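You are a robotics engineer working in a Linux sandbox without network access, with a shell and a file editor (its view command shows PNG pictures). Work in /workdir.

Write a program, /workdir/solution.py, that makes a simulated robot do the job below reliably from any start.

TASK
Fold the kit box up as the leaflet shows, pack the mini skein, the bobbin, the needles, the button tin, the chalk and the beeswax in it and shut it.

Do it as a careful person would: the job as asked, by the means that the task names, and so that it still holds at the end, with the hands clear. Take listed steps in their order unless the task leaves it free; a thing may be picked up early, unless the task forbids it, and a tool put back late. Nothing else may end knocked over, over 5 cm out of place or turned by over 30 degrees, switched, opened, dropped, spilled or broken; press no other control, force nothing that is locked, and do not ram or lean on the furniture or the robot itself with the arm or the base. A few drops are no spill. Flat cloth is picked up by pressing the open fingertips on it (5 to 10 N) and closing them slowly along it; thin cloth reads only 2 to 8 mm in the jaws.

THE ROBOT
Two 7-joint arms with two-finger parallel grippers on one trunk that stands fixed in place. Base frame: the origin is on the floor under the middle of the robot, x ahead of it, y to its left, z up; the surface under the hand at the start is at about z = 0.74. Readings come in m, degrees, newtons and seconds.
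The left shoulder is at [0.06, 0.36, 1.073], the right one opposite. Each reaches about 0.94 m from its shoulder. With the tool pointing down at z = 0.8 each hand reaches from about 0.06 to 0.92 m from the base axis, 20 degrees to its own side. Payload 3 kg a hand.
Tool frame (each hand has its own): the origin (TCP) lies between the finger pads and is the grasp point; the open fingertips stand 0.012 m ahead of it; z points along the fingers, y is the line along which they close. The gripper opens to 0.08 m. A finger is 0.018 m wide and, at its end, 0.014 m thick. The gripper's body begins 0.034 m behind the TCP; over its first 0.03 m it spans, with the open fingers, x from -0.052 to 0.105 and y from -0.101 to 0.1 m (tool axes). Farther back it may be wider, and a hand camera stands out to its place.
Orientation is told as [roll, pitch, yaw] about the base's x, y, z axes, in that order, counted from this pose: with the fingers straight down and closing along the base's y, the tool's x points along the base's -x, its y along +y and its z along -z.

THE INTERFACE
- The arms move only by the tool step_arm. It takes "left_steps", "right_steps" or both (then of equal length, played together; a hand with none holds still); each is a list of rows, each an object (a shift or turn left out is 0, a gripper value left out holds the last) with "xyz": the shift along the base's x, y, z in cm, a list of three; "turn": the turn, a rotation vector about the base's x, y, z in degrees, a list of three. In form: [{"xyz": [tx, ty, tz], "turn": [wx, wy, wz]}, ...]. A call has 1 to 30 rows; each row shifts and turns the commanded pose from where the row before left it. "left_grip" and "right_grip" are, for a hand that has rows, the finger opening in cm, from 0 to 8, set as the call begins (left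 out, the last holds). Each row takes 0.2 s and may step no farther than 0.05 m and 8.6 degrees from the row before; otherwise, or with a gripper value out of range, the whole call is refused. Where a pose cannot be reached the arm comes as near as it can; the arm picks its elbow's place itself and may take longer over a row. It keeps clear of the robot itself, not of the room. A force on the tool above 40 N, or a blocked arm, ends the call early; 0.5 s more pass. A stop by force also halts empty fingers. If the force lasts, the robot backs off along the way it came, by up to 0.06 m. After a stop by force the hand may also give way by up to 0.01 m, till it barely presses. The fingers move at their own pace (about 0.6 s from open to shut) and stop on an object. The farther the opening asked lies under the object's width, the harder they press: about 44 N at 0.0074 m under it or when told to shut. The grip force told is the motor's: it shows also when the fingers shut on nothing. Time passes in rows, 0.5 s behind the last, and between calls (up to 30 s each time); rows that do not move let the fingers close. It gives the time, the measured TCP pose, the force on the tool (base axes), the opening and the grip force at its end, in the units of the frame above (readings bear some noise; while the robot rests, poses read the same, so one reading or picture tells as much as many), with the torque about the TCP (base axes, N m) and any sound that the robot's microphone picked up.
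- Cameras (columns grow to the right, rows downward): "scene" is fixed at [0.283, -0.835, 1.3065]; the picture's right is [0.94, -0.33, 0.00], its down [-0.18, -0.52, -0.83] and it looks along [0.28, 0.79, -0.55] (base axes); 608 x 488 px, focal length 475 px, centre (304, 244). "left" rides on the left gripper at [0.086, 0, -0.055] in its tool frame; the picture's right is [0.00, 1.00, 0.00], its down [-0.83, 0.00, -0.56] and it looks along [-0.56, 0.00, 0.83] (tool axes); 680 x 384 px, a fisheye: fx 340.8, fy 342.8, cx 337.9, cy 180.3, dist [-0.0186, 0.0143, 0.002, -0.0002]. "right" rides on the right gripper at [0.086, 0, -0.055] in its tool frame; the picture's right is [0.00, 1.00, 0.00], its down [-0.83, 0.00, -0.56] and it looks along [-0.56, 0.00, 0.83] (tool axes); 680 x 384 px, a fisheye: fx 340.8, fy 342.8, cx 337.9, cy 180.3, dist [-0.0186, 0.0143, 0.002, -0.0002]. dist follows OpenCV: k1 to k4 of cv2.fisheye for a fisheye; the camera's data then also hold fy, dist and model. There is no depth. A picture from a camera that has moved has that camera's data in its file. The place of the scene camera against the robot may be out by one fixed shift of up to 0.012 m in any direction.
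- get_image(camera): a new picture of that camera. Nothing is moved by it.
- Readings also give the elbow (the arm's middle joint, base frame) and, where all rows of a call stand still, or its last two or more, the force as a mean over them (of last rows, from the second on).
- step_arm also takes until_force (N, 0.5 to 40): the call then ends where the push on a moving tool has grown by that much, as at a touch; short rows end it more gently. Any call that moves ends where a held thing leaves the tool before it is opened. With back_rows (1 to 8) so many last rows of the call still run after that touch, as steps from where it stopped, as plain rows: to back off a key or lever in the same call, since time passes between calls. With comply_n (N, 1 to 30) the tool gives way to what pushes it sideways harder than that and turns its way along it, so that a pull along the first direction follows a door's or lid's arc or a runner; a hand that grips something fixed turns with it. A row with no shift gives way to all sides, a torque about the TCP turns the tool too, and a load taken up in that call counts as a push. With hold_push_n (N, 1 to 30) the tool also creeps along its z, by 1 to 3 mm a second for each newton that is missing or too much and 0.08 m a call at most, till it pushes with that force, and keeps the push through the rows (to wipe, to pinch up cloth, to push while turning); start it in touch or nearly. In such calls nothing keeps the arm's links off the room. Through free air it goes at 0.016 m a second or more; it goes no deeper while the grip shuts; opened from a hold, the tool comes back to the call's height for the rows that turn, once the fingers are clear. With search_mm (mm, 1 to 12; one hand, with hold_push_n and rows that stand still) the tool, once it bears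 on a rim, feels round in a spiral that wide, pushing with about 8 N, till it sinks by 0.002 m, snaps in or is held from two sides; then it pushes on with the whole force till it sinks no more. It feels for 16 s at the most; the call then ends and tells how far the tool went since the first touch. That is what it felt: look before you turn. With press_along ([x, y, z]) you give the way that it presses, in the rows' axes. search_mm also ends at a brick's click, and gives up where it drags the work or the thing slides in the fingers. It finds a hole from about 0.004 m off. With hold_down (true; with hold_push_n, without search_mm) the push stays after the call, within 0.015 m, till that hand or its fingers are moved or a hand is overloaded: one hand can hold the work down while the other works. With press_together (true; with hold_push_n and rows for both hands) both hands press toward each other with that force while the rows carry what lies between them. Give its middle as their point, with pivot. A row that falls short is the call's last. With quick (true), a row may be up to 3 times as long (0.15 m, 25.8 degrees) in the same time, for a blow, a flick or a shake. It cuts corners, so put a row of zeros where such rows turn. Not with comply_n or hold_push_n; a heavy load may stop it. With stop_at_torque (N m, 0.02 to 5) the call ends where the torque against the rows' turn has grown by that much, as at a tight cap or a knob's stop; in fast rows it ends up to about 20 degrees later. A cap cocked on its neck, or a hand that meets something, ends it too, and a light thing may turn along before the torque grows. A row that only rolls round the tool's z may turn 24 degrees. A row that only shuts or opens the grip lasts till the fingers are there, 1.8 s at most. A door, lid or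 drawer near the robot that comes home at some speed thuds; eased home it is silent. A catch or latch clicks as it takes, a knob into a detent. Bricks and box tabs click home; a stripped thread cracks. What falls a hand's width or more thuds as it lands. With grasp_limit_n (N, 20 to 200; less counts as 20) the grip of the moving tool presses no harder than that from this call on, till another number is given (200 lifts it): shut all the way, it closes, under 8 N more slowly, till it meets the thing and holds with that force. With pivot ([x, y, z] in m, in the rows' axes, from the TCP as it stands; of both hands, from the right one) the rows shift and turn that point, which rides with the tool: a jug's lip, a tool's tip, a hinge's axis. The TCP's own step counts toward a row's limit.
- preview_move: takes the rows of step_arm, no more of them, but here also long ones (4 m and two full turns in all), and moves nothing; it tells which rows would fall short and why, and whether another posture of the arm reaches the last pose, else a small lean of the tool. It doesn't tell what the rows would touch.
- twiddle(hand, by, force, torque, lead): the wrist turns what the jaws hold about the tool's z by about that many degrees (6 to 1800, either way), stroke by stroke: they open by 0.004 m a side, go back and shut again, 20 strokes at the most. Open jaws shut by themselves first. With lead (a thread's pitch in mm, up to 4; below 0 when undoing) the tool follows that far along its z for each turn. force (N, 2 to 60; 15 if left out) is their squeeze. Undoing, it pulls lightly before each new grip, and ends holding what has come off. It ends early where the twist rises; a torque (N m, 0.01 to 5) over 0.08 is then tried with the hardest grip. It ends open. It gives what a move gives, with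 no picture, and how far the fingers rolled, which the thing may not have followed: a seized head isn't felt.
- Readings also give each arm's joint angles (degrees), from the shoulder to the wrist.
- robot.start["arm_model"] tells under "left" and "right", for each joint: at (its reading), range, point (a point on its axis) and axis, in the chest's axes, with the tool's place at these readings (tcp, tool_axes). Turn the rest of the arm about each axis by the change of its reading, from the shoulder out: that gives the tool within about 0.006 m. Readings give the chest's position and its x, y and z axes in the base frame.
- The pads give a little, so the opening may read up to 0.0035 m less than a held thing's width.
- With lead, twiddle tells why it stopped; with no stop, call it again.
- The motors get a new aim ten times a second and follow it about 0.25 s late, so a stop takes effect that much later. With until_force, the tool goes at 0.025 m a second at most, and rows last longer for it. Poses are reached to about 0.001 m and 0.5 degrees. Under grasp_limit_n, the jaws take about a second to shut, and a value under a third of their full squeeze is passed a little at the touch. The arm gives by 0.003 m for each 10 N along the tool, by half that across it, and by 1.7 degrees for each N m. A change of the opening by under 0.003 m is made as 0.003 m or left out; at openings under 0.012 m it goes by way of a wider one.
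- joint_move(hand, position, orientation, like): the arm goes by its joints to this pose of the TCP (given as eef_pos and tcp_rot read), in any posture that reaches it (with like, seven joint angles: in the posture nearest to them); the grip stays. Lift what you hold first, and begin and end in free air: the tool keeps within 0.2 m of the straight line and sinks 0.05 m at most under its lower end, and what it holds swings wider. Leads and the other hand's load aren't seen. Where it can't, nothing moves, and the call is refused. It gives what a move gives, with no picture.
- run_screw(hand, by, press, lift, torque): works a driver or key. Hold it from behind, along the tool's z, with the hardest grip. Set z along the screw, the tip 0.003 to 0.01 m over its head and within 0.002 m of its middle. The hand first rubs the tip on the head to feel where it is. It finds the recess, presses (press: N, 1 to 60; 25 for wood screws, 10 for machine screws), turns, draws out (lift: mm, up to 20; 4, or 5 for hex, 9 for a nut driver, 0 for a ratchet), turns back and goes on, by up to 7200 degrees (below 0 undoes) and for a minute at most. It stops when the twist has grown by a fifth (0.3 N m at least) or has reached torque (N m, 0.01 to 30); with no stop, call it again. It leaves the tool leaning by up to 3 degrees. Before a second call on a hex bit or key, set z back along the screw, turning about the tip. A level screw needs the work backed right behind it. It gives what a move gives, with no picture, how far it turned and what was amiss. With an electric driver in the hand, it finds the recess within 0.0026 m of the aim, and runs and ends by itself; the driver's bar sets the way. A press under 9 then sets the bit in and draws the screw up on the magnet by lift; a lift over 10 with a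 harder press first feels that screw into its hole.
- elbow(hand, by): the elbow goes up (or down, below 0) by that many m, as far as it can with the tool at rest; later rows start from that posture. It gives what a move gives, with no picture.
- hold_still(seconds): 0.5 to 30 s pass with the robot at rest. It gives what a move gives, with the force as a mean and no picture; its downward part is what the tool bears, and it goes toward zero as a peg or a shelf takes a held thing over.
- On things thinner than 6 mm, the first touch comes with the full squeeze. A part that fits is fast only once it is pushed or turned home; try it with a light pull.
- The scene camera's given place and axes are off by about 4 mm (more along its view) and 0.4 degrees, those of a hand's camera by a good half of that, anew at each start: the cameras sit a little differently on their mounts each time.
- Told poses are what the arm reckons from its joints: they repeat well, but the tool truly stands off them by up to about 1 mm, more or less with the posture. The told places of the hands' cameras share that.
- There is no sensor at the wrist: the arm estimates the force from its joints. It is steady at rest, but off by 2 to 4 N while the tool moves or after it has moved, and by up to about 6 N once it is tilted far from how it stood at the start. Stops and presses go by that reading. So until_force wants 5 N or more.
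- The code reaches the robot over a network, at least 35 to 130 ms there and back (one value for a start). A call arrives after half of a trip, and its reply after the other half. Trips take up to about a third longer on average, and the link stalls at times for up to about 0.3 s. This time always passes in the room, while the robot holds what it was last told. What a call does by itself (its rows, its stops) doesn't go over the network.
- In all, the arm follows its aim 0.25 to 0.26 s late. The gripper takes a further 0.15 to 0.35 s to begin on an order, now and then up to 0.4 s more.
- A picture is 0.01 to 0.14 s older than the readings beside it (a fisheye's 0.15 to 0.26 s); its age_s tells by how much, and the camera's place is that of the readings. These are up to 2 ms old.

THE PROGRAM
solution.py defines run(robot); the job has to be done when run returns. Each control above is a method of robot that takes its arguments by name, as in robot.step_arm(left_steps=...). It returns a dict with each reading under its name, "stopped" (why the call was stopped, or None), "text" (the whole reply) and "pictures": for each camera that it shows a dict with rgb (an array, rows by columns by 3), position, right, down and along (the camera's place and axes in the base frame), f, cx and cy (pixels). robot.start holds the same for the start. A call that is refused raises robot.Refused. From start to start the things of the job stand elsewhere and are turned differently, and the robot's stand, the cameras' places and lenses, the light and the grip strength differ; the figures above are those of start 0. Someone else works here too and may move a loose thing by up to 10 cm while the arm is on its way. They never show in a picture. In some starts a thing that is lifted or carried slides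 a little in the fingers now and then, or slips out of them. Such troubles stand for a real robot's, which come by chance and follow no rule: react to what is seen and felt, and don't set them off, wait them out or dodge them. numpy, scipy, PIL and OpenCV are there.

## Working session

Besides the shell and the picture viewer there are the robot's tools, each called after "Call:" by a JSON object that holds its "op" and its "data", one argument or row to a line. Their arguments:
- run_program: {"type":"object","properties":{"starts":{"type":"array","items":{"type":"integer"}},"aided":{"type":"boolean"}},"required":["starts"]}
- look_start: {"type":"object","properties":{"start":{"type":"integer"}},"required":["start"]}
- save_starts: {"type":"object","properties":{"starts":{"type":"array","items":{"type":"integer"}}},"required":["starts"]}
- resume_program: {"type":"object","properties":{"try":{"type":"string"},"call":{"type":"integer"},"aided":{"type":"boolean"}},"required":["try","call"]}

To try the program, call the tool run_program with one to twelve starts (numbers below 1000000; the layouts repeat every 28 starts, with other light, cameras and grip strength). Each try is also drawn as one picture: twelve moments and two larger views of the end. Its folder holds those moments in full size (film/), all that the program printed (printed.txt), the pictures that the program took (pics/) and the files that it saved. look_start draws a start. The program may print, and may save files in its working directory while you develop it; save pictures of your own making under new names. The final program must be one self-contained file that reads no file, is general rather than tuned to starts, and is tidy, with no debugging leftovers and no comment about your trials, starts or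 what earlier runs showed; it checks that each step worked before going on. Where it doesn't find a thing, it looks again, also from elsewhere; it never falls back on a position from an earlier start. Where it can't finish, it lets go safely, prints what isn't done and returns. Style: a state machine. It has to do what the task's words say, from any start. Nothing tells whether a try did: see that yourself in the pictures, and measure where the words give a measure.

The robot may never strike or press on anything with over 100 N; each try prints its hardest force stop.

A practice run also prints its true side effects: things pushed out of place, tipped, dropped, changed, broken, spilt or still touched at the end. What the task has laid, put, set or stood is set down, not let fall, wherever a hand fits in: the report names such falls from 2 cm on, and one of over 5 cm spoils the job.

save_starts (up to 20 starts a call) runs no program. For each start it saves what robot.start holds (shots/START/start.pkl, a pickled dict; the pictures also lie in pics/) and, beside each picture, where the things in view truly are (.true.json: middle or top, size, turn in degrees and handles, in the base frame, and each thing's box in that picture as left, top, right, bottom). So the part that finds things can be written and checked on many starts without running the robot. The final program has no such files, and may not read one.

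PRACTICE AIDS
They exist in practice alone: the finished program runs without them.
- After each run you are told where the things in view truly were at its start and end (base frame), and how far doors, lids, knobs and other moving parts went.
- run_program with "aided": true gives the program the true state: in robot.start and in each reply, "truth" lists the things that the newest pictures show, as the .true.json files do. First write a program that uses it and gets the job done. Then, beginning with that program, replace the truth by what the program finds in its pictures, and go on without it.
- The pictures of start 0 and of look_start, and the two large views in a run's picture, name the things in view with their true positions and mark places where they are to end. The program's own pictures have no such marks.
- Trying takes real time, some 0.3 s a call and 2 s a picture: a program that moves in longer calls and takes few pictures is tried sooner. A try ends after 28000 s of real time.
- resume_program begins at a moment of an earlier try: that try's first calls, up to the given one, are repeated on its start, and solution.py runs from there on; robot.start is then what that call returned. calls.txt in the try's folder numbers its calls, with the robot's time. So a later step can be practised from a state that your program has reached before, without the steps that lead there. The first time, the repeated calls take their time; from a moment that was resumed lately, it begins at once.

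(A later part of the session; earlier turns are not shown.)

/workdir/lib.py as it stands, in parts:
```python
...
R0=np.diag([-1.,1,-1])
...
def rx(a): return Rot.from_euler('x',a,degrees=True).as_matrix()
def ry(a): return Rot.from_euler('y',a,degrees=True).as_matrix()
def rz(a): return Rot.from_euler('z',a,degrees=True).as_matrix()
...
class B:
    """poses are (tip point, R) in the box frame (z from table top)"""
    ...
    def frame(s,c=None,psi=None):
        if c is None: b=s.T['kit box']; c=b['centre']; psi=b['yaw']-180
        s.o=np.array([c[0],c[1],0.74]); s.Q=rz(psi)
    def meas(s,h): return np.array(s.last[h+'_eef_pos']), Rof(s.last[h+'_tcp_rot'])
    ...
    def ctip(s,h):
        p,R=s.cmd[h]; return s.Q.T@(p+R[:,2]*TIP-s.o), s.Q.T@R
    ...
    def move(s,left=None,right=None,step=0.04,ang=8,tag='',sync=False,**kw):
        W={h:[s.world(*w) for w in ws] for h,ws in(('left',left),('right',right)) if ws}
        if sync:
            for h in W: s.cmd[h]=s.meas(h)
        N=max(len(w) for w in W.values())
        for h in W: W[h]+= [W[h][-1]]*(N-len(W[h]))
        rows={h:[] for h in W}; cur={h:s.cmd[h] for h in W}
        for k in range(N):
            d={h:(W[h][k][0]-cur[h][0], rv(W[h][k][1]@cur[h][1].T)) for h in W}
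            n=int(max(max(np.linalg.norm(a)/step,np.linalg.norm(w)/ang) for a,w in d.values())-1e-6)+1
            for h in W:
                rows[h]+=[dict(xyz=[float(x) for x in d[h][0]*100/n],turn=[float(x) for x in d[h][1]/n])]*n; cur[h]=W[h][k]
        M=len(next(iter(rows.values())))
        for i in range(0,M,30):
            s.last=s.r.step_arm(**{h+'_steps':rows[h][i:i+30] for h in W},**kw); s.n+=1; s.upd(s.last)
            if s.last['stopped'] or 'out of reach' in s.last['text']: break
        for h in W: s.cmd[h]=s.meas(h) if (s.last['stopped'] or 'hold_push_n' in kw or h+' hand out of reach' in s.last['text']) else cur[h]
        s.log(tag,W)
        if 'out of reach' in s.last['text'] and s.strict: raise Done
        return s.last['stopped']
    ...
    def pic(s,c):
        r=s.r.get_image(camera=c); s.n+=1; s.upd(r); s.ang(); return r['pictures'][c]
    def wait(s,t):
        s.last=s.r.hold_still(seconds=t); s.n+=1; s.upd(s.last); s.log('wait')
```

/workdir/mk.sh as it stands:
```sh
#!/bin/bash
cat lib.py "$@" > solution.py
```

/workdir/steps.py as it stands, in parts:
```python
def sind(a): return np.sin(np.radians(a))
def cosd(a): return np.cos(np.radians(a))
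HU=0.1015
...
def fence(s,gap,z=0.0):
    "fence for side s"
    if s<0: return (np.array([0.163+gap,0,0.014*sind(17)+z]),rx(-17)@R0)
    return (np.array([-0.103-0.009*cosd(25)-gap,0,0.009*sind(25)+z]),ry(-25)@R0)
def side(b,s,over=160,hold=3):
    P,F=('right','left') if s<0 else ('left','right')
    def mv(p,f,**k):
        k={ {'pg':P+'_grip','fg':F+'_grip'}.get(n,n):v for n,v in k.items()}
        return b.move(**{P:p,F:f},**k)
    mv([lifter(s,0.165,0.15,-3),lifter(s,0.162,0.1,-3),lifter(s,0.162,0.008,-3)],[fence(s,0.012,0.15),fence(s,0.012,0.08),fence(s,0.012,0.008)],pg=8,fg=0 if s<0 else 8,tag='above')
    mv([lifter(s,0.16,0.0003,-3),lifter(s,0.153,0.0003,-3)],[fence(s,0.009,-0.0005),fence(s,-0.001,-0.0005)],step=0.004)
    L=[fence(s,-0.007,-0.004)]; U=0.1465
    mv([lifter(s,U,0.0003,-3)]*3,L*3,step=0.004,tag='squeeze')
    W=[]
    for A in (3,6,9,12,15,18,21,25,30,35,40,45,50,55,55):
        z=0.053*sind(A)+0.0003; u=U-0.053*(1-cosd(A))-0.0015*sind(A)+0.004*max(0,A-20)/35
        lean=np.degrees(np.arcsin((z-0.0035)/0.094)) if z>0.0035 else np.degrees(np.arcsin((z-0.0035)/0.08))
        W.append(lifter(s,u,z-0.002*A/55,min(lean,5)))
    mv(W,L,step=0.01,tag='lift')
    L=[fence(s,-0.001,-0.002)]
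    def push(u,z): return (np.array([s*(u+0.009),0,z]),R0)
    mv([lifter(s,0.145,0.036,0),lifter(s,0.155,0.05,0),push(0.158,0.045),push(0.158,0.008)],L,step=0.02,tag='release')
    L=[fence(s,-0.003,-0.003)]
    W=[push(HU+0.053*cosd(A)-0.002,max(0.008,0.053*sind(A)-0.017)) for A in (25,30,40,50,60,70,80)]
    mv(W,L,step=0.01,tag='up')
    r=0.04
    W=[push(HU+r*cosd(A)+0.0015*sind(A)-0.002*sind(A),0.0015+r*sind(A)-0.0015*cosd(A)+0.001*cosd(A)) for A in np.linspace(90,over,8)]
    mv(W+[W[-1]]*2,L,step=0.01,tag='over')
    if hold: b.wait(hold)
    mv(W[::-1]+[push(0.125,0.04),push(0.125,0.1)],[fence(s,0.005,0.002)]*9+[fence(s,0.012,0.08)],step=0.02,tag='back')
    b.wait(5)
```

View /workdir/v/a.png

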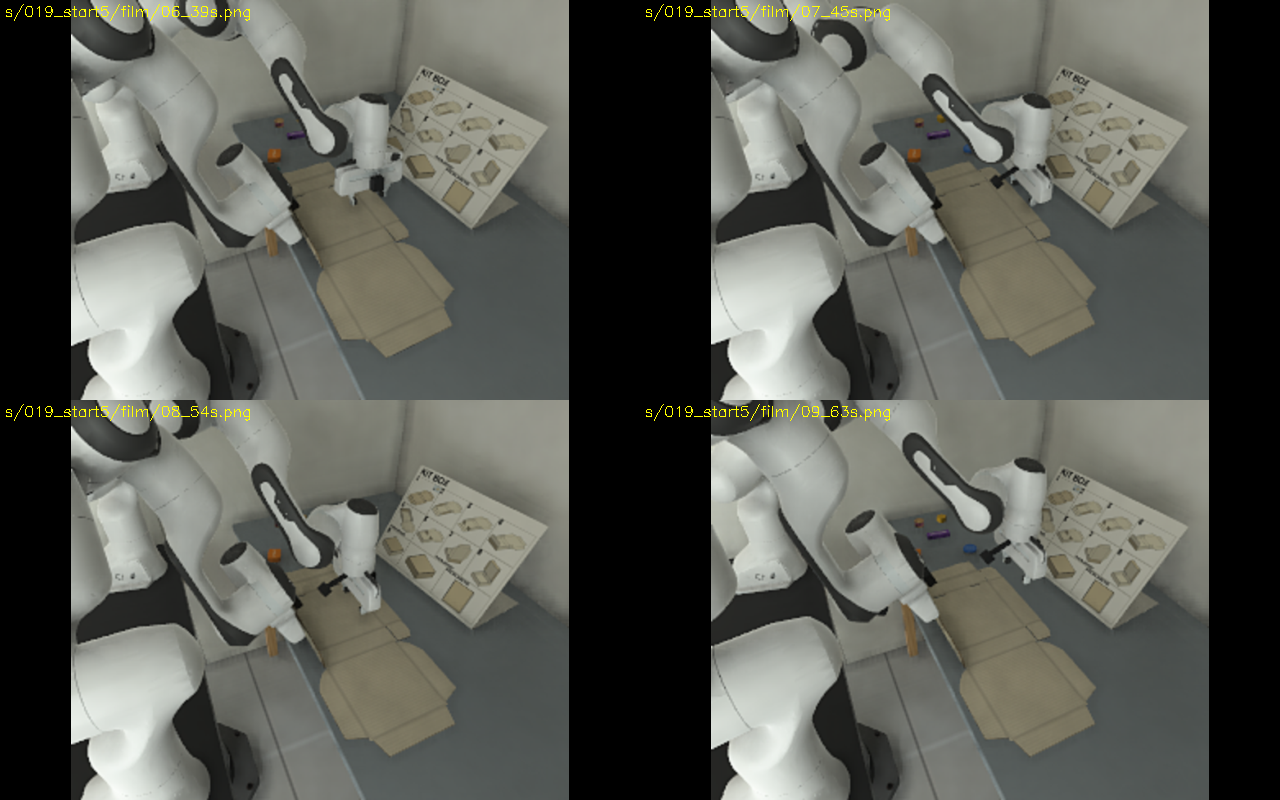

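```bash
cd /workdir
python3 - <<'E'
import re
s=open('steps.py').read()
s=s.replace("return (np.array([-0.103-0.009*cosd(25)-gap,0,0.009*sind(25)+z]),ry(-25)@R0)","return (np.array([-0.103-0.009-gap,0,0.007+(z if z>0.01 else 0)]),ry(-12)@R0)")
s=s.replace("over=160,hold=3","over=135,hold=25")
open('steps.py','w').write(s)
E
cat > e.py <<'E'
def main(robot):
    b=B(robot); b.pic('scene'); b.frame()
    side(b,1)
    b.pic('scene')
E
./mk.sh steps.py e.py; sed -n 9,12p runs/019_start5/calls.txt
```

```text
9 27.3 s step_arm
10 33.0 s hold_still
11 33.1 s get_image
12 37.2 s step_arm
```

Call:
{"op": "resume_program", "data": {
  "try": "019_start5",
  "call": 10,
  "aided": true
}}

```text
start 5: the program ran to its end; ended at 88 s after 12 calls; force stops 1, the hardest at 44 N; side effects: none; picture: runs/020_start5/film.png
truly, at the start (base frame, m): kit box middle [0.52, -0.049, 0.741], turned -178.0 degrees; mini skein middle [0.419, 0.186, 0.75], turned 85.0 degrees; kit box inside top [0.52, -0.051, 0.743], turned -178.0 degrees; bobbin middle [0.54, 0.451, 0.75], turned 163.0 degrees; needles middle [0.577, 0.351, 0.748], turned 84.0 degrees; button tin middle [0.641, 0.221, 0.749], turned 156.0 degrees; chalk middle [0.461, 0.264, 0.748], turned 158.0 degrees; beeswax middle [0.628, 0.452, 0.748], turned 153.0 degrees; kit box front wall middle [0.516, 0.084, 0.741], turned to -0.0 degrees (shut 90.0, open 0.0); kit box wall top middle [0.516, 0.114, 0.741], turned to -0.0 degrees (shut 90.0, open 0.0); kit box inner wall middle [0.515, 0.143, 0.741], turned to 0.0 degrees (shut 90.0, open 0.0); kit box left front ear middle [0.644, 0.087, 0.741], turned to -0.0 degrees (shut 90.0, open 0.0); kit box left side middle [0.648, -0.046,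 0.741], turned to 0.0 degrees (shut 90.0, open 0.0); kit box right front ear middle [0.389, 0.08, 0.741], turned to -0.0 degrees (shut 90.0, open 0.0); kit box right side middle [0.392, -0.053, 0.741], turned to 0.0 degrees (shut 90.0, open 0.0); kit box back wall middle [0.524, -0.182, 0.741], turned to -0.0 degrees (shut 90.0, open 0.0)
truly, at the end (base frame, m): kit box middle [0.524, -0.05, 0.741], turned -178.0 degrees; mini skein middle [0.419, 0.186, 0.75], turned 85.0 degrees; kit box inside top [0.524, -0.052, 0.743], turned -178.0 degrees; bobbin middle [0.54, 0.451, 0.75], turned 163.0 degrees; needles middle [0.577, 0.351, 0.748], turned 84.0 degrees; button tin middle [0.641, 0.221, 0.749], turned 156.0 degrees; chalk middle [0.461, 0.264, 0.748], turned 158.0 degrees; beeswax middle [0.628, 0.452, 0.748], turned 153.0 degrees; kit box right side middle [0.417, -0.053, 0.768], turned to 79.7 degrees (shut 90.0, open 0.0); kit box left side middle [0.63, -0.047, 0.768], turned to 79.9 degrees (shut 90.0, open 0.0); kit box right back ear middle [0.421, -0.186, 0.767], turned to -1.2 degrees (shut 90.0, open 0.0); kit box right front ear middle [0.413, 0.079, 0.768], turned to -0.9 degrees (shut 90.0, open 0.0); kit box left front ear middle [0.626, 0.085, 0.768], turned to -0.3 degrees (shut 90.0, open 0.0); kit box left back ear middle [0.634, -0.179, 0.768], turned to -0.4 degrees (shut 90.0, open 0.0); kit box back wall middle [0.527, -0.183, 0.741], turned to -0.0 degrees (shut 90.0, open 0.0); kit box front wall middle [0.52, 0.083, 0.742], turned to 0.0 degrees (shut 90.0, open 0.0)
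truly, parts that move: kit box front wall turns from 90 (shut) to 0 (open) degrees: -0 at the start, -0 to 0.2 on the way, 0 at the end; kit box wall top turns from 90 (shut) to 0 (open) degrees: -0 at the start, -0 to -0 on the way, -0 at the end; kit box inner wall turns from 90 (shut) to 0 (open) degrees: 0 at the start, 0 to 0 on the way, 0 at the end; kit box left front ear turns from 90 (shut) to 0 (open) degrees: -0 at the start, -0.3 to 0.1 on the way, -0.3 at the end; kit box left side turns from 90 (shut) to 0 (open) degrees: 0 at the start, 0 to 134.5 on the way, 79.9 at the end; kit box right front ear turns from 90 (shut) to 0 (open) degrees: -0 at the start, -6.2 to -0 on the way, -0.9 at the end; kit box right side turns from 90 (shut) to 0 (open) degrees: 0 at the start, -0.1 to 138.7 on the way, 79.7 at the end; kit box back wall turns from 90 (shut) to 0 (open) degrees: -0 at the start, -0.1 to -0 on the way, -0 at the end
     || 523,-49,2 y-178 t0 LS=1 RS=80 RFE=-1 RBE=-1
#2 above L 122.1,-0.3,12.9 e0.0,-0.6,1.3 F-1,-2,1 w80.1 R -124.2,0.2,7.1 e-0.2,0.2,0.1 F-0,-1,-0 w80.1 || 0,0,2 y-178 t0 LS=1 RS=80 RFE=-1 RBE=-1
#3  L 114.6,0.8,4.3 e1.6,0.4,0.4 F3,-2,1 w80.1 R -112.8,0.3,6.6 e-1.8,0.3,-0.4 F-3,-2,-0 w80.1 || 0,0,2 y-178 t0 LS=1 RS=81 RFE=-1 RBE=-1
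#4 squeeze L 113.1,2.2,6.2 e6.5,1.9,2.3 F16.2,-0.8,1.5 w80.1 R -110.3,0.2,6.4 e-5.3,0.2,-0.6 F-16.6,-1.6,1.3 w80.1 || -1,0,2 y-178 t1 LS=2 RS=110 RFE=-1 RBE=-1
#5 lift L 90.0,-0.1,42.4 e3.1,0.5,2.6 F6,-1,5 w80.1 R -108.1,-0.2,7.6 e-3.1,-0.2,0.6 F-10,-0,2 w80.1 || -0,-1,1 y-178 t0 LS=59 RS=118 RFE=-1 RBE=-1
#6 release L 166.6,0.3,9.0 e-0.4,0.3,1.0 F-2,-1,2 w80.1 R -111.5,-0.2,6.8 e-0.5,-0.2,-0.2 F-0,-1,-0 w80.1 || 2,-0,1 y-178 t0 LS=27 RS=80 RFE=-1 RBE=-1
#7 up L 119.8,1.0,37.8 e2.1,1.0,2.6 F5,-2,2 w80.1 R -111.5,0.1,6.2 e-2.5,0.1,-0.8 F-5,-1,-2 w80.1 || 1,-0,1 y-178 t0 LS=82 RS=83 RFE=-1 RBE=-1
#8 over L 83.4,0.3,32.9 e1.5,0.3,2.8 F3.7,-0.4,6.6 w80.1 R -110.8,-0.3,6.3 e-1.8,-0.3,-0.7 F-3.7,-1.2,-1.3 w80.1 || 1,-1,1 y-178 t0 LS=134 RS=86 RFE=-1 RBE=-1
#9 wait L 83.1,0.3,32.8 e1.3,0.3,2.7 F3.4,0.0,6.7 w80.1 R -110.7,-0.3,6.4 e-1.7,-0.3,-0.6 F-3.3,-1.3,-1.3 w80.1 || 2,-1,1 y-178 t0 LS=134 RS=86 RFE=-1 RBE=-1
#10 back L 134.2,0.1,99.8 e0.2,0.1,-0.2 F-1,-2,2 w80.1 R -124.4,-0.2,86.1 e-0.4,-0.2,-0.9 F0,-1,-0 w80.1 || 1,-1,1 y-178 t0 LS=80 RS=80 RFE=-1 RBE=-1
#11 wait L 134.0,-0.2,100.3 e0.0,-0.2,0.3 F-0.6,-2.4,1.7 w80.1 R -124.6,-0.3,86.4 e-0.6,-0.3,-0.6 F-0.0,-1.3,0.1 w80.1 || 1,-1,1 y-178 t0 LS=80 RS=80 RFE=-1 RBE=-1
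     || 1,-1,1 y-178 t0 LS=80 RS=80 RFE=-1 RBE=-1
```

```bash
cd /workdir
cat >> steps.py <<'E'
def own(h,l=0):
    "jaws along u, camera and lean to the hand's own side"
    return rx(l)@rz(90)@R0 if h=='right' else rx(-l)@rz(-90)@R0
def ear(b,s,t,over=155,hold=3):
    P,H=('left','right') if t>0 else ('right','left')
    def mv(p,f,**k):
        k={ {'pg':P+'_grip','fg':H+'_grip'}.get(n,n):v for n,v in k.items()}
        return b.move(**{P:p,H:f},**k)
    def hold_(u,z): return (np.array([s*u,-t*0.065,z]),own(H,10))
    def push(E,z=0.024,gap=0.0,r=0.035):
        d=np.array([-s*sind(E),t*cosd(E),0]); n=np.array([s*cosd(E),t*sind(E),0])
        return (np.array([s*HU,t*0.103,z])+r*d+(0.0015+gap+0.016*abs(n[0])+0.009*abs(n[1]))*n,own(P,5))
    mv([push(0,0.1,0.022),push(0,0.024,0.022)],[hold_(0.106,0.1),hold_(0.106,0.03)],pg=0,fg=4,tag='at')
    mv(None,[hold_(HU,0.03)]*4,fg=0,tag='pinch')
    W=[push(E) for E in np.linspace(0,over,14)]
    mv(W+[W[-1]]*2,None,step=0.012,tag='over')
    if hold: b.wait(hold)
    mv(W[:6:-1]+[push(80,gap=0.008),push(80,0.1,0.008)],None,step=0.02)
    mv(None,[hold_(HU,0.03)]*3+[hold_(HU,0.1)],fg=4,tag='free')
E
cat > e.py <<'E'
def main(robot):
    b=B(robot); b.pic('scene'); b.frame()
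    b.move(left=[([0.13,0.15,0.12],own('left'))],right=[([-0.1,-0.1,0.12],own('right'))])
    ear(b,1,1); ear(b,-1,1)
    b.wait(3)
    b.move(left=[([0.0,0.25,0.15],R0)],right=[([-0.05,-0.1,0.15],R0)])
    b.pic('scene')
E
./mk.sh steps.py e.py; tail -3 runs/020_start5/calls.txt
```

```text
20 82.0 s step_arm
21 87.6 s hold_still
22 87.7 s get_image
```

Call:
{"op": "resume_program", "data": {
  "try": "020_start5",
  "call": 21,
  "aided": true
}}

```text
start 5: the program ran to its end; ended at 131 s after 17 calls; force stops 0; side effects: none; picture: runs/021_start5/film.png
truly, at the start (base frame, m): kit box middle [0.52, -0.049, 0.741], turned -178.0 degrees; mini skein middle [0.419, 0.186, 0.75], turned 85.0 degrees; kit box inside top [0.52, -0.051, 0.743], turned -178.0 degrees; bobbin middle [0.54, 0.451, 0.75], turned 163.0 degrees; needles middle [0.577, 0.351, 0.748], turned 84.0 degrees; button tin middle [0.641, 0.221, 0.749], turned 156.0 degrees; chalk middle [0.461, 0.264, 0.748], turned 158.0 degrees; beeswax middle [0.628, 0.452, 0.748], turned 153.0 degrees; kit box front wall middle [0.516, 0.084, 0.741], turned to -0.0 degrees (shut 90.0, open 0.0); kit box wall top middle [0.516, 0.114, 0.741], turned to -0.0 degrees (shut 90.0, open 0.0); kit box inner wall middle [0.515, 0.143, 0.741], turned to 0.0 degrees (shut 90.0, open 0.0); kit box left front ear middle [0.644, 0.087, 0.741], turned to -0.0 degrees (shut 90.0, open 0.0); kit box left side middle [0.648, -0.046, 0.741], turned to 0.0 degrees (shut 90.0, open 0.0); kit box right front ear middle [0.389, 0.08, 0.741], turned to -0.0 degrees (shut 90.0, open 0.0); kit box right side middle [0.392, -0.053, 0.741], turned to 0.0 degrees (shut 90.0, open 0.0); kit box back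 wall middle [0.524, -0.182, 0.741], turned to -0.0 degrees (shut 90.0, open 0.0)
truly, at the end (base frame, m): kit box middle [0.524, -0.05, 0.742], turned -178.0 degrees; mini skein middle [0.419, 0.186, 0.75], turned 85.0 degrees; kit box inside top [0.524, -0.052, 0.743], turned -178.0 degrees; bobbin middle [0.54, 0.451, 0.75], turned 163.0 degrees; needles middle [0.577, 0.351, 0.748], turned 84.0 degrees; button tin middle [0.641, 0.221, 0.749], turned 156.0 degrees; chalk middle [0.461, 0.264, 0.748], turned 158.0 degrees; beeswax middle [0.628, 0.452, 0.748], turned 153.0 degrees; kit box right back ear middle [0.421, -0.186, 0.768], turned to -1.1 degrees (shut 90.0, open 0.0); kit box back wall middle [0.528, -0.183, 0.742], turned to -0.0 degrees (shut 90.0, open 0.0); kit box inner wall middle [0.518, 0.142, 0.742], turned to -0.0 degrees (shut 90.0, open 0.0); kit box right side middle [0.418, -0.054, 0.768], turned to 79.9 degrees (shut 90.0, open 0.0); kit box wall top middle [0.519, 0.113, 0.742], turned to 0.0 degrees (shut 90.0, open 0.0); kit box front wall middle [0.52, 0.083, 0.742], turned to 0.0 degrees (shut 90.0, open 0.0); kit box left back ear middle [0.634, -0.179, 0.768], turned to -0.4 degrees (shut 90.0, open 0.0); kit box right front ear middle [0.443, 0.05, 0.773], turned to 91.4 degrees (shut 90.0, open 0.0)
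truly, parts that move: kit box front wall turns from 90 (shut) to 0 (open) degrees: -0 at the start, -0 to 0.2 on the way, 0 at the end; kit box wall top turns from 90 (shut) to 0 (open) degrees: -0 at the start, -0 to -0 on the way, 0 at the end; kit box inner wall turns from 90 (shut) to 0 (open) degrees: 0 at the start, 0 to 0 on the way, -0 at the end; kit box left front ear turns from 90 (shut) to 0 (open) degrees: -0 at the start, -0.3 to 156.7 on the way, 89.9 at the end; kit box left side turns from 90 (shut) to 0 (open) degrees: 0 at the start, 0 to 134.5 on the way, 80.2 at the end; kit box right front ear turns from 90 (shut) to 0 (open) degrees: -0 at the start, -0.9 to 159 on the way, 91.4 at the end; kit box right side turns from 90 (shut) to 0 (open) degrees: 0 at the start, 0 to 118.4 on the way, 79.9 at the end; kit box back wall turns from 90 (shut) to 0 (open) degrees: -0 at the start, -0.1 to -0 on the way, -0 at the end
     || 524,-50,1 y-178 t0 LS=80 RS=80 RFE=-1 RBE=-1
#2  L 129.6,150.3,119.9 e-0.4,0.3,-0.1 F-2,-2,2 w80.1 R -100.1,-99.8,120.3 e-0.1,0.2,0.3 F0,-1,-0 w80.1 || 0,0,1 y-178 t0 LS=80 RS=80 RBE=-1
#3 at L 140.6,137.7,23.7 e-0.4,-0.3,-0.3 F-1,-1,1 R 106.2,-64.8,29.5 e0.2,0.2,-0.5 F-1,-2,0 w40.0 || 0,0,1 y-178 t0 LS=80 LW=1
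#4 pinch R 101.1,-64.9,30.4 e-0.4,0.1,0.4 F0.8,-1.2,0.8 w2.5 || 0,0,2 y-178 t0 LS=90 LW=1
#5 over L 68.1,79.8,24.2 e-0.7,0.2,0.2 F-2.2,-0.1,1.6 || 0,0,1 y-178 t0 LS=90 LFE=157 RFE=-1
#6 wait L 68.2,79.9,24.3 e-0.5,0.3,0.3 F-2.3,-0.3,1.6 R 101.2,-64.9,30.4 e-0.3,0.1,0.4 F1.0,-1.9,1.5 w2.5 || 0,0,1 y-178 t0 LS=90 LFE=156 RFE=-1
#7  L 69.7,129.9,100.0 e-1.0,-0.0,0.0 F-1,-1,1 || 0,0,2 y-178 t0 LS=90 LFE=90 RFE=-1
#8 free R 100.5,-64.2,100.4 e-1.0,0.8,0.4 F-0,-1,-0 w39.5 || 0,0,1 y-178 t0 LS=80 LFE=90 RFE=-1
#9 at L -142.0,137.5,24.8 e-1.0,-0.5,0.8 F-1,-3,3 R -106.6,-64.7,30.7 e-0.6,0.3,0.7 F-1,-1,0 w39.5 || 0,0,1 y-178 t0 RS=79 RFE=-1 RBE=-1 RW=1
#10 pinch R -102.2,-65.3,29.6 e-0.7,-0.3,-0.4 F0.4,-1.1,0.7 w2.5 || 0,0,2 y-178 t0 RS=90 RFE=-1 RBE=-1 RW=1
#11 over L -69.0,79.4,24.5 e-0.3,-0.3,0.5 F0.6,-1.1,2.4 || -1,0,2 y-178 t0 RS=90 LFE=90 RFE=159 RBE=-1
#12 wait L -68.9,79.5,24.5 e-0.1,-0.2,0.5 F0.7,-1.3,2.3 R -102.3,-65.3,29.6 e-0.8,-0.3,-0.4 F-1.8,-2.2,1.1 w2.8 || -1,0,2 y-178 t0 RS=90 LFE=90 RFE=159 RBE=-1
#13  L -70.7,129.8,100.3 e-0.0,-0.1,0.3 F-1,-2,2 || 0,0,2 y-178 t0 RS=90 LFE=90 RFE=91 RBE=-1
#14 free R -102.1,-64.4,100.4 e-0.6,0.6,0.4 F1,-1,-0 w39.5 || 0,0,2 y-178 t0 RS=80 LFE=90 RFE=91 RBE=-1
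#15 wait L -70.9,129.5,100.1 e-0.2,-0.4,0.1 F-0.7,-1.9,1.3 R -102.0,-64.5,100.0 e-0.5,0.5,-0.0 F0.6,-1.5,-0.0 w39.5 || 0,0,2 y-178 t0 RS=80 LFE=90 RFE=91 RBE=-1
#16  L -0.0,249.8,150.8 e-0.0,-0.2,0.8 F-0,-3,1 R -49.9,-99.7,150.1 e0.1,0.3,0.1 F-1,-1,-0 w39.5 || 0,0,2 y-178 t0 RS=80 RFE=91 RBE=-1
     || 0,0,2 y-178 t0 RS=80 LFE=90 RFE=91 RBE=-1
```

```bash
cd /workdir
cat >> steps.py <<'E'
HV=0.1065
def D(a): return np.array([cosd(a),sind(a)])
def inner(a,phi,r,off=0.0):
    "point (v,z) on the inner wall, r from its crease, off toward its outer face"
    return np.array([HV,0.0015])+0.053*D(a)+0.0067*D(a+phi/2)+r*D(a+phi)+off*D(a+phi-90)
def gv(p,lean,dy=0.0,h=0.0,u=0.0):
    "jaws along v; the tool point dy along the jaws and h up the finger lies at p=(v,z); lean>0 to +v"
    M=rx(-lean); return (np.array([u,p[0],p[1]])-M@[0,dy,h],M@R0)
def presser(z,v=-0.085,u=0.0): return gv((v+0.047,z),-2,0.047,u=u)
def front1(b):
    b.move(left=[gv((0.235,0.1),3,0.04),gv((0.235,0.008),3,0.04)],right=[presser(0.1),presser(0.008)],left_grip=8,right_grip=8,tag='above')
    b.move(left=[gv((0.235,0.0003),3,0.04)],right=[presser(-0.004)],step=0.001,tag='press')
    b.move(left=[gv((0.222,0.0003),3,0.04)],step=0.004)
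    b.move(left=[gv((0.2145,0.0003),3,0.04)]*3,step=0.002,tag='squeeze')
    def edge(A,w):
        sq=0.0045*np.interp(A,[15,45],[1,0]); h=np.interp(A,[30,70],[0.0005,0.02]); l=np.interp(A,[30,75],[3,15])
        return gv(inner(A,0,0.0528,0.001)-[sq,0],l,w/2,h)
    b.move(left=[edge(A,0.08) for A in (2,4,6,9,12,15,20,25,30,35,40,45,50,55,60)],step=0.01,tag='lift')
    b.move(left=[edge(60,0.08),edge(63,0.06),edge(66,0.04),edge(66,0.04)],left_grip=4,step=0.015)
    b.move(left=[edge(66,0.04),edge(70,0.02),edge(75,0.002),edge(75,0.002),edge(75,0.002)],left_grip=0,step=0.015,tag='pinch')
def front2(b):
    def G(a,phi): return gv(inner(a,phi,0.033),90-a-phi)
    for a,phi in ((65,20),(50,45),(30,70),(15,95)):
        b.move(left=[G(a,phi)]*3,step=0.01,ang=5,tag=f'{a} {phi}')
    b.wait(3)
    b.move(left=[G(25,52)],step=0.01)
    b.move(left=[G(25,52)]*4,left_grip=4,tag='open')
E
cat > e.py <<'E'
def main(robot):
    b=B(robot); b.frame([0.524,-0.050],2)
    front1(b); b.pic('scene'); front2(b); b.pic('scene')
E
./mk.sh steps.py e.py; tail -3 runs/021_start5/calls.txt
```

```text
36 127.9 s hold_still
37 131.0 s step_arm
38 131.1 s get_image
```

Call:
{"op": "resume_program", "data": {
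  "try": "021_start5",
  "call": 38,
  "aided": true
}}

```text
start 5: the program ran to its end; ended at 160 s after 16 calls; force stops 1, the hardest at 40 N; side effects: kit back is still touched; picture: runs/022_start5/film.png
truly, at the start (base frame, m): kit box middle [0.52, -0.049, 0.741], turned -178.0 degrees; mini skein middle [0.419, 0.186, 0.75], turned 85.0 degrees; kit box inside top [0.52, -0.051, 0.743], turned -178.0 degrees; bobbin middle [0.54, 0.451, 0.75], turned 163.0 degrees; needles middle [0.577, 0.351, 0.748], turned 84.0 degrees; button tin middle [0.641, 0.221, 0.749], turned 156.0 degrees; chalk middle [0.461, 0.264, 0.748], turned 158.0 degrees; beeswax middle [0.628, 0.452, 0.748], turned 153.0 degrees; kit box front wall middle [0.516, 0.084, 0.741], turned to -0.0 degrees (shut 90.0, open 0.0); kit box wall top middle [0.516, 0.114, 0.741], turned to -0.0 degrees (shut 90.0, open 0.0); kit box inner wall middle [0.515, 0.143, 0.741], turned to 0.0 degrees (shut 90.0, open 0.0); kit box left front ear middle [0.644, 0.087, 0.741], turned to -0.0 degrees (shut 90.0, open 0.0); kit box left side middle [0.648, -0.046, 0.741], turned to 0.0 degrees (shut 90.0, open 0.0); kit box right front ear middle [0.389, 0.08, 0.741], turned to -0.0 degrees (shut 90.0, open 0.0); kit box right side middle [0.392, -0.053, 0.741], turned to 0.0 degrees (shut 90.0, open 0.0); kit box back wall middle [0.524, -0.182, 0.741], turned to -0.0 degrees (shut 90.0, open 0.0)
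truly, at the end (base frame, m): kit box middle [0.526, -0.051, 0.741], turned -178.0 degrees; mini skein middle [0.419, 0.186, 0.75], turned 85.0 degrees; kit box inside top [0.526, -0.053, 0.743], turned -178.0 degrees; button tin middle [0.641, 0.221, 0.749], turned 156.0 degrees; chalk middle [0.461, 0.264, 0.748], turned 158.0 degrees; kit box back wall middle [0.53, -0.185, 0.741], turned to 0.0 degrees (shut 90.0, open 0.0); kit box wall top middle [0.52, 0.112, 0.742], turned to -0.1 degrees (shut 90.0, open 0.0); kit box inner wall middle [0.519, 0.141, 0.742], turned to 0.1 degrees (shut 90.0, open 0.0); kit box front wall middle [0.521, 0.082, 0.742], turned to 0.0 degrees (shut 90.0, open 0.0); kit box right front ear middle [0.445, 0.049, 0.773], turned to 91.3 degrees (shut 90.0, open 0.0); kit box left front ear middle [0.599, 0.054, 0.773], turned to 89.8 degrees (shut 90.0, open 0.0); kit box right back ear middle [0.423, -0.187, 0.767], turned to -1.1 degrees (shut 90.0, open 0.0); kit box left back ear middle [0.636, -0.18, 0.768], turned to -0.4 degrees (shut 90.0, open 0.0); kit box right side middle [0.419, -0.055, 0.768], turned to 79.8 degrees (shut 90.0, open 0.0); kit box left side middle [0.632, -0.048, 0.768], turned to 79.8 degrees (shut 90.0, open 0.0); kit box lid middle [0.534, -0.313, 0.741], turned to 0.0 degrees (shut 90.0, open 0.0)
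truly, parts that move: kit box front wall turns from 90 (shut) to 0 (open) degrees: -0 at the start, -0.5 to -0 on the way, 0 at the end; kit box wall top turns from 90 (shut) to 0 (open) degrees: -0 at the start, -0.1 to -0 on the way, -0.1 at the end; kit box inner wall turns from 90 (shut) to 0 (open) degrees: 0 at the start, 0 to 0.1 on the way, 0.1 at the end; kit box left front ear turns from 90 (shut) to 0 (open) degrees: -0 at the start, -0.3 to 156.7 on the way, 89.8 at the end; kit box left side turns from 90 (shut) to 0 (open) degrees: 0 at the start, 0 to 89.8 on the way, 79.8 at the end; kit box right front ear turns from 90 (shut) to 0 (open) degrees: -0 at the start, -0.9 to 159 on the way, 91.3 at the end; kit box right side turns from 90 (shut) to 0 (open) degrees: 0 at the start, 0 to 90 on the way, 79.8 at the end; kit box back wall turns from 90 (shut) to 0 (open) degrees: -0 at the start, -0 to 0.2 on the way, 0 at the end
#1 above L -1.4,194.1,10.1 e-1.4,-1.0,0.0 F-2,-2,3 w79.8 R -0.8,-84.8,6.6 e-0.8,0.2,0.2 F1,-1,1 w79.5 || 0,0,2 y-178 t0 LFE=90 RFE=91 RBE=-1
#2 press L -1.4,194.5,2.7 e-1.4,-0.6,0.3 F-1,-2,3 w79.8 R -0.5,-84.9,3.3 e-0.5,0.0,8.9 F-8,-2,23 w79.8 || 0,0,1 y-178 t0 LFE=90 RFE=91 RBE=-1
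#3  L -1.4,181.3,2.8 e-1.4,-0.8,0.4 F-1,1,3 w79.8 || 0,0,1 y-178 t0 LFE=90 RFE=91 RBE=-1
#4 squeeze L -0.8,176.9,2.3 e-0.8,2.4,-0.1 F-2.7,4.2,2.3 w80.1 || 1,-0,1 y-178 t0 LFE=90 RFE=91 RBE=-1
#5 lift L -1.4,121.2,91.6 e-1.4,-0.3,0.4 F-1,-1,1 w79.8 || 1,-1,2 y-178 t0 LFE=90 RFE=91 RBE=-1
#6  L -1.1,129.6,90.9 e-1.1,-0.2,0.3 F-2,-1,1 w39.8 || 1,-1,2 y-178 t0 LFE=90 RFE=91 RBE=-1
#7 pinch L -1.6,129.9,91.1 e-1.6,-0.6,0.2 F-0.6,-2.1,0.6 || 1,-1,2 y-178 t0 LFE=90 RFE=91 RBE=-1
     || 1,-1,2 y-178 t0 LFE=90 RFE=91 RBE=-1
#9 65 20 L -0.8,133.3,89.4 e-0.8,-0.2,0.6 F-0.1,-1.3,1.7 || 1,-1,2 y-178 t0 LFE=90 RFE=91 RBE=-1
#10 50 45 L -1.0,139.8,82.0 e-1.0,0.1,0.7 F-1.1,-1.6,2.3 || 1,-1,2 y-178 t0 LFE=90 RFE=91 RBE=-1
#11 30 70 L -1.2,149.5,67.1 e-1.2,-0.0,0.5 F0.5,-1.4,2.0 || 1,-1,2 y-178 t0 LFE=90 RFE=91 RBE=-1
#12 15 95 L -0.8,148.5,54.2 e0.0,0.0,0.0 F-4.3,7.2,11.8 STOP in row 4 (left hand): the force on the tool passed i || 2,-2,1 y-178 t0 LFE=90 RFE=91 RBE=-1
#13 wait L -1.0,149.7,54.1 e-0.2,1.2,-0.1 F-2.0,-1.6,2.6 R 0.9,-86.0,3.4 e0.9,-1.1,9.0 F-0.2,-3.6,2.2 w79.8 || 2,-1,1 y-178 t0 LFE=90 RFE=91 RBE=-1
#14  L -1.0,166.7,61.0 e-1.0,0.5,-0.3 F-2,-2,1 || 2,-1,1 y-178 t0 LFE=90 RFE=91 RBE=-1
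#15 open L -0.6,167.3,60.7 e-0.6,1.1,-0.6 F-1.4,-1.3,1.3 w40.0 || 2,-1,1 y-178 t0 LFE=90 RFE=91 RBE=-1
     || 2,-1,1 y-178 t0 LFE=90 RFE=91 RBE=-1
```

```bash
cd /workdir && python3 - <<'E'
s=open('steps.py').read()
s=s.replace("def presser(z,v=-0.085,u=0.0)","def presser(z,v=-0.1,u=0.0)")
s=s.replace("right=[presser(-0.004)],step=0.001","right=[presser(0.003),presser(-0.005,u=-0.003)],step=0.001")
s=s.replace("gv((0.2145,0.0003),3,0.04)]*3","gv((0.210,0.0003),3,0.04)]*3").replace("sq=0.0045*np.interp","sq=0.009*np.interp")
s=s.replace("step=0.01,tag='lift')\n    b.move(left=[edge(60","step=0.01,tag='lift')\n    if b.A['FW']<20: raise Done\n    b.move(left=[edge(60")
s=s.replace("((65,20),(50,45),(30,70),(15,95))","((65,20),(50,45),(30,70),(10,95))")
s+='''
def front3(b):
    w=0.04
    def G(a,phi,l=15):
        # the inner finger's end on the inner wall's outer face
        k=np.interp(a+phi+l,[160,200],[1,0])
        return gv(inner(a,phi,0.04,0.0015),l,-w/2-0.014*k)
    p,R=G(25,50); 
    b.move(left=[(b.ctip('left')[0]+[0,0,0.04],R),(p+[0,0.02,0.04],R),(p+[0,0.02,0],R)],step=0.02)
    for a,phi in ((25,50),(45,60),(65,68),(80,75)):
        b.move(left=[G(a,phi)]*3,step=0.01,tag=f'{a} {phi}')
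    b.move(right=[presser(0.01),presser(0.03,-0.11),presser(0.1,-0.2)],step=0.02)
    b.move(left=[G(88,90)]*3,step=0.01,tag='flat')
    b.pic('scene')
    for z,l in ((0.04,12),(0.03,6),(0.02,0)):
        b.move(left=[gv((0.108,z),l,w/2)]*3,step=0.005,tag=f'z{z}')
    b.move(left=[gv((0.108,0.018),0,0.01)]*4,left_grip=2,step=0.005)
    b.move(left=[gv((0.108,0.018),0,0.005)]*5,left_grip=0,step=0.005,tag='shut')
    b.wait(1)
    b.move(left=[gv((0.103,0.018),0)]*3+[gv((0.103,0.1),0)],left_grip=4,tag='free')
'''
open('steps.py','w').write(s)
l=open('lib.py').read()
l=l.replace("for h in W: s.cmd[h]=s.meas(h) if (s.last['stopped']","for h in s.cmd: s.cmd[h]=s.meas(h) if (s.last['stopped']").replace("else cur[h]","else cur.get(h,s.cmd[h])")
l=l.replace("if 'out of reach' in s.last['text'] and s.strict","if ('out of reach' in s.last['text'] or (s.last['stopped'] and 'until_force' not in kw)) and s.strict")
open('lib.py','w').write(l)
E
cat > e.py <<'E'
def main(robot):
    b=B(robot); b.frame([0.524,-0.050],2)
    front1(b); b.pic('scene'); front2(b); b.pic('scene'); front3(b); b.pic('scene')
E
./mk.sh steps.py e.py
```

```text
(no output)
```

Call:
{"op": "resume_program", "data": {
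  "try": "021_start5",
  "call": 38,
  "aided": true
}}

```text
start 5: the program ran to its end; ended at 144 s after 5 calls; force stops 0; side effects: kit is still touched; kit back is still touched; picture: runs/023_start5/film.png
truly, at the start (base frame, m): kit box middle [0.52, -0.049, 0.741], turned -178.0 degrees; mini skein middle [0.419, 0.186, 0.75], turned 85.0 degrees; kit box inside top [0.52, -0.051, 0.743], turned -178.0 degrees; bobbin middle [0.54, 0.451, 0.75], turned 163.0 degrees; needles middle [0.577, 0.351, 0.748], turned 84.0 degrees; button tin middle [0.641, 0.221, 0.749], turned 156.0 degrees; chalk middle [0.461, 0.264, 0.748], turned 158.0 degrees; beeswax middle [0.628, 0.452, 0.748], turned 153.0 degrees; kit box front wall middle [0.516, 0.084, 0.741], turned to -0.0 degrees (shut 90.0, open 0.0); kit box wall top middle [0.516, 0.114, 0.741], turned to -0.0 degrees (shut 90.0, open 0.0); kit box inner wall middle [0.515, 0.143, 0.741], turned to 0.0 degrees (shut 90.0, open 0.0); kit box left front ear middle [0.644, 0.087, 0.741], turned to -0.0 degrees (shut 90.0, open 0.0); kit box left side middle [0.648, -0.046, 0.741], turned to 0.0 degrees (shut 90.0, open 0.0); kit box right front ear middle [0.389, 0.08, 0.741], turned to -0.0 degrees (shut 90.0, open 0.0); kit box right side middle [0.392, -0.053, 0.741], turned to 0.0 degrees (shut 90.0, open 0.0); kit box back wall middle [0.524, -0.182, 0.741], turned to -0.0 degrees (shut 90.0, open 0.0)
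truly, at the end (base frame, m): kit box middle [0.524, -0.052, 0.742], turned -178.0 degrees; mini skein middle [0.419, 0.186, 0.75], turned 85.0 degrees; kit box inside top [0.524, -0.054, 0.743], turned -178.0 degrees; bobbin middle [0.54, 0.451, 0.75], turned 163.0 degrees; needles middle [0.577, 0.351, 0.748], turned 84.0 degrees; button tin middle [0.641, 0.221, 0.749], turned 156.0 degrees; chalk middle [0.461, 0.264, 0.748], turned 158.0 degrees; beeswax middle [0.628, 0.452, 0.748], turned 153.0 degrees; kit box back wall middle [0.529, -0.185, 0.741], turned to -0.0 degrees (shut 90.0, open 0.0); kit box front wall middle [0.52, 0.081, 0.742], turned to 0.2 degrees (shut 90.0, open 0.0); kit box right front ear middle [0.444, 0.048, 0.773], turned to 91.3 degrees (shut 90.0, open 0.0); kit box wall top middle [0.519, 0.111, 0.742], turned to -0.2 degrees (shut 90.0, open 0.0); kit box left front ear middle [0.598, 0.053, 0.773], turned to 89.9 degrees (shut 90.0, open 0.0); kit box left back ear middle [0.635, -0.181, 0.768], turned to -0.4 degrees (shut 90.0, open 0.0); kit box right back ear middle [0.422, -0.188, 0.767], turned to -1.1 degrees (shut 90.0, open 0.0); kit box inner wall middle [0.518, 0.14, 0.742], turned to -0.2 degrees (shut 90.0, open 0.0)
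truly, parts that move: kit box front wall turns from 90 (shut) to 0 (open) degrees: -0 at the start, -0 to 0.2 on the way, 0.2 at the end; kit box wall top turns from 90 (shut) to 0 (open) degrees: -0 at the start, -0.2 to -0 on the way, -0.2 at the end; kit box inner wall turns from 90 (shut) to 0 (open) degrees: 0 at the start, -0.2 to 0 on the way, -0.2 at the end; kit box left front ear turns from 90 (shut) to 0 (open) degrees: -0 at the start, -0 to 89.9 on the way, 89.9 at the end; kit box left side turns from 90 (shut) to 0 (open) degrees: 0 at the start, 0 to 0 on the way, 0 at the end; kit box right front ear turns from 90 (shut) to 0 (open) degrees: -0 at the start, -0 to 91.3 on the way, 91.3 at the end; kit box right side turns from 90 (shut) to 0 (open) degrees: 0 at the start, 0 to 79.9 on the way, 79.9 at the end; kit box back wall turns from 90 (shut) to 0 (open) degrees: -0 at the start, -0 to -0 on the way, -0 at the end
#1 above L -1.8,194.1,10.5 e-1.8,-1.0,0.4 F-2,-1,3 w79.8 R -0.9,-99.5,6.6 e-0.9,0.4,0.2 F1,-1,1 w79.5 || 0,0,2 y-178 t0 LFE=90 RFE=91 RBE=-1
#2 press L -1.3,194.6,2.5 e-1.3,-0.5,0.1 F-1,-2,3 w79.8 R -0.3,-99.6,3.2 e2.7,0.3,9.8 F-3,-2,23 w79.8 || 0,0,1 y-178 t0 LFE=90 RFE=91 RBE=-1
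#3  L -1.6,181.1,2.6 e-1.6,-1.0,0.2 F-1,-2,1 w79.8 || 0,0,1 y-178 t0 LFE=90 RFE=91 RBE=-1
#4 squeeze L -0.5,175.8,2.1 e-0.5,5.8,-0.3 F-0.6,11.8,3.3 w80.1 || -0,-1,1 y-178 t0 LFE=90 RFE=91 RBE=-1
#5 lift L -1.0,121.3,90.5 e-1.0,-0.2,-0.7 F-1,-2,3 w79.8 || -0,-2,2 y-178 t0 LFE=90 RFE=91 RBE=-1
DONE early
```

```bash
cd /workdir && cat > e.py <<'E'
def main(robot):
    b=B(robot); b.frame([0.524,-0.050],2)
    for A in (0.5,1,2,3,4,6,8,10,13,16):
        l=np.interp(A,[0,2],[3,0])
        b.move(left=[gv(inner(A,0,0.0528,0.001)-[0.009,0],l,0.04,0.0005)]*3,tag=str(A))
        print(b.A['FW'],b.A['WT'],b.A['IW'])
E
./mk.sh steps.py e.py; sed -i 's/^    b=B(robot); b.frame(\[0.524,-0.050\],2)$/&; b.cmd["left"]=b.world(*gv((0.210,0.0003),3,0.04))/' solution.py; tail -3 runs/023_start5/calls.txt
```

```text
41 138.2 s step_arm
42 140.5 s step_arm
43 144.1 s step_arm
```

Call:
{"op": "resume_program", "data": {
  "try": "023_start5",
  "call": 42,
  "aided": true
}}

```text
start 5: the program ran to its end; ended at 153 s after 10 calls; force stops 0; side effects: kit is still touched; kit inner is still touched; kit back is still touched; picture: runs/024_start5/film.png
truly, at the start (base frame, m): kit box middle [0.52, -0.049, 0.741], turned -178.0 degrees; mini skein middle [0.419, 0.186, 0.75], turned 85.0 degrees; kit box inside top [0.52, -0.051, 0.743], turned -178.0 degrees; bobbin middle [0.54, 0.451, 0.75], turned 163.0 degrees; needles middle [0.577, 0.351, 0.748], turned 84.0 degrees; button tin middle [0.641, 0.221, 0.749], turned 156.0 degrees; chalk middle [0.461, 0.264, 0.748], turned 158.0 degrees; beeswax middle [0.628, 0.452, 0.748], turned 153.0 degrees; kit box front wall middle [0.516, 0.084, 0.741], turned to -0.0 degrees (shut 90.0, open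 0.0); kit box wall top middle [0.516, 0.114, 0.741], turned to -0.0 degrees (shut 90.0, open 0.0); kit box inner wall middle [0.515, 0.143, 0.741], turned to 0.0 degrees (shut 90.0, open 0.0); kit box left front ear middle [0.644, 0.087, 0.741], turned to -0.0 degrees (shut 90.0, open 0.0); kit box left side middle [0.648, -0.046, 0.741], turned to 0.0 degrees (shut 90.0, open 0.0); kit box right front ear middle [0.389, 0.08, 0.741], turned to -0.0 degrees (shut 90.0, open 0.0); kit box right side middle [0.392, -0.053, 0.741], turned to 0.0 degrees (shut 90.0, open 0.0); kit box back wall middle [0.524, -0.182, 0.741], turned to -0.0 degrees (shut 90.0, open 0.0)
truly, at the end (base frame, m): kit box middle [0.524, -0.053, 0.741], turned -178.0 degrees; mini skein middle [0.419, 0.186, 0.75], turned 85.0 degrees; kit box inside top [0.524, -0.054, 0.743], turned -178.0 degrees; bobbin middle [0.54, 0.451, 0.75], turned 163.0 degrees; needles middle [0.577, 0.351, 0.748], turned 84.0 degrees; button tin middle [0.641, 0.221, 0.749], turned 156.0 degrees; chalk middle [0.461, 0.264, 0.748], turned 158.0 degrees; beeswax middle [0.628, 0.452, 0.748], turned 153.0 degrees; kit box inner wall middle [0.518, 0.137, 0.761], turned to 8.8 degrees (shut 90.0, open 0.0); kit box wall top middle [0.519, 0.11, 0.749], turned to 9.4 degrees (shut 90.0, open 0.0); kit box back wall middle [0.529, -0.186, 0.741], turned to -0.0 degrees (shut 90.0, open 0.0); kit box front wall middle [0.52, 0.08, 0.745], turned to 7.2 degrees (shut 90.0, open 0.0); kit box right front ear middle [0.443, 0.047, 0.773], turned to 91.3 degrees (shut 90.0, open 0.0); kit box left front ear middle [0.598, 0.053, 0.773], turned to 89.8 degrees (shut 90.0, open 0.0); kit box left back ear middle [0.635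, -0.181, 0.768], turned to -0.4 degrees (shut 90.0, open 0.0); kit box right back ear middle [0.422, -0.189, 0.767], turned to -1.1 degrees (shut 90.0, open 0.0)
truly, parts that move: kit box front wall turns from 90 (shut) to 0 (open) degrees: -0 at the start, -0 to 7.2 on the way, 7.2 at the end; kit box wall top turns from 90 (shut) to 0 (open) degrees: -0 at the start, -0 to 9.4 on the way, 9.4 at the end; kit box inner wall turns from 90 (shut) to 0 (open) degrees: 0 at the start, 0 to 8.8 on the way, 8.8 at the end; kit box left front ear turns from 90 (shut) to 0 (open) degrees: -0 at the start, -0 to 89.9 on the way, 89.8 at the end; kit box left side turns from 90 (shut) to 0 (open) degrees: 0 at the start, 0 to 0 on the way, 0 at the end; kit box right front ear turns from 90 (shut) to 0 (open) degrees: -0 at the start, -0 to 91.3 on the way, 91.3 at the end; kit box right side turns from 90 (shut) to 0 (open) degrees: 0 at the start, 0 to 79.9 on the way, 79.9 at the end; kit box back wall turns from 90 (shut) to 0 (open) degrees: -0 at the start, -0 to -0 on the way, -0 at the end
#1 0.5 L -1.0,174.8,1.7 e-1.0,4.8,-0.8 F-1.2,11.8,2.6 w80.1 || -0,-2,1 y-178 t0 LFE=90 RFE=91 RBE=-1
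-0.0 0.0 -0.0
#2 1 L -1.1,174.6,2.1 e-1.1,4.6,-0.9 F-0.6,11.6,1.8 w80.1 || -0,-2,1 y-178 t0 LFE=90 RFE=91 RBE=-1
0.1 0.3 0.1
#3 2 L -1.2,174.7,3.2 e-1.2,4.7,-0.7 F-0.8,10.0,3.1 w80.1 || -0,-2,1 y-178 t0 LFE=90 RFE=91 RBE=-1 WT=2 IW=1
0.1 1.5 1.4
#4 3 L -1.1,174.4,4.4 e-1.1,4.5,-1.5 F0.3,9.0,1.9 w80.1 || -0,-3,1 y-178 t0 LFE=90 RFE=91 RBE=-1 FW=1 WT=2 IW=1
0.8 1.5 1.4
#5 4 L -1.4,174.3,7.0 e-1.4,4.5,-0.8 F0.5,9.5,1.4 w80.1 || -0,-3,1 y-178 t0 LFE=90 RFE=91 RBE=-1 FW=2 WT=2 IW=1
1.9 1.7 1.4
#6 6 L -1.1,173.8,11.3 e-1.1,4.3,-0.5 F1.2,9.1,1.7 w80.1 || -0,-3,1 y-178 t0 LFE=90 RFE=91 RBE=-1 FW=3 WT=3 IW=3
2.9 3.0 2.7
#7 8 L -1.4,173.3,14.7 e-1.4,4.3,-1.0 F0.2,8.6,1.2 w80.1 || -0,-3,1 y-178 t0 LFE=90 RFE=91 RBE=-1 FW=4 WT=4 IW=4
3.6 4.2 3.8
#8 10 L -1.2,172.5,19.1 e-1.2,4.1,-0.5 F-0.6,8.9,1.5 w80.1 || -0,-3,1 y-178 t0 LFE=90 RFE=91 RBE=-1 FW=4 WT=6 IW=5
4.3 5.8 5.4
#9 13 L -1.0,170.9,24.6 e-1.0,3.6,-0.7 F-0.7,7.8,2.4 w80.1 || -0,-3,1 y-178 t0 LFE=90 RFE=91 RBE=-1 FW=6 WT=8 IW=7
5.6 7.6 7.1
#10 16 L -1.2,169.1,30.8 e-1.2,3.2,-0.2 F-0.3,7.5,3.5 w80.1 || -0,-3,1 y-178 t0 LFE=90 RFE=91 RBE=-1 FW=7 WT=9 IW=9
7.2 9.4 8.8
```

```bash
cd /workdir
python3 - <<'E'
s=open('steps.py').read()
s=s.replace("l=np.interp(A,[30,75],[3,15])","l=np.interp(A,[0,2,30,75],[3,0,0,15])")
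s=s.replace("for A in (2,4,6,9,12,15,20,25,30,35,40,45,50,55,60)],step=0.01","for A in (1,2,3,4,6,8,10,13,16,20,25,30,35,40,45,50,55,60)],step=0.01")
s=s.replace("np.interp(A,[15,45],[1,0])","np.interp(A,[8,35],[1,0])")
open('steps.py','w').write(s)
E
cat > e.py <<'E'
def main(robot):
    b=B(robot); b.frame([0.524,-0.050],2)
    front1(b); b.pic('scene'); front2(b); b.pic('scene'); front3(b); b.pic('scene')
E
./mk.sh steps.py e.py
```

```text
(no output)
```

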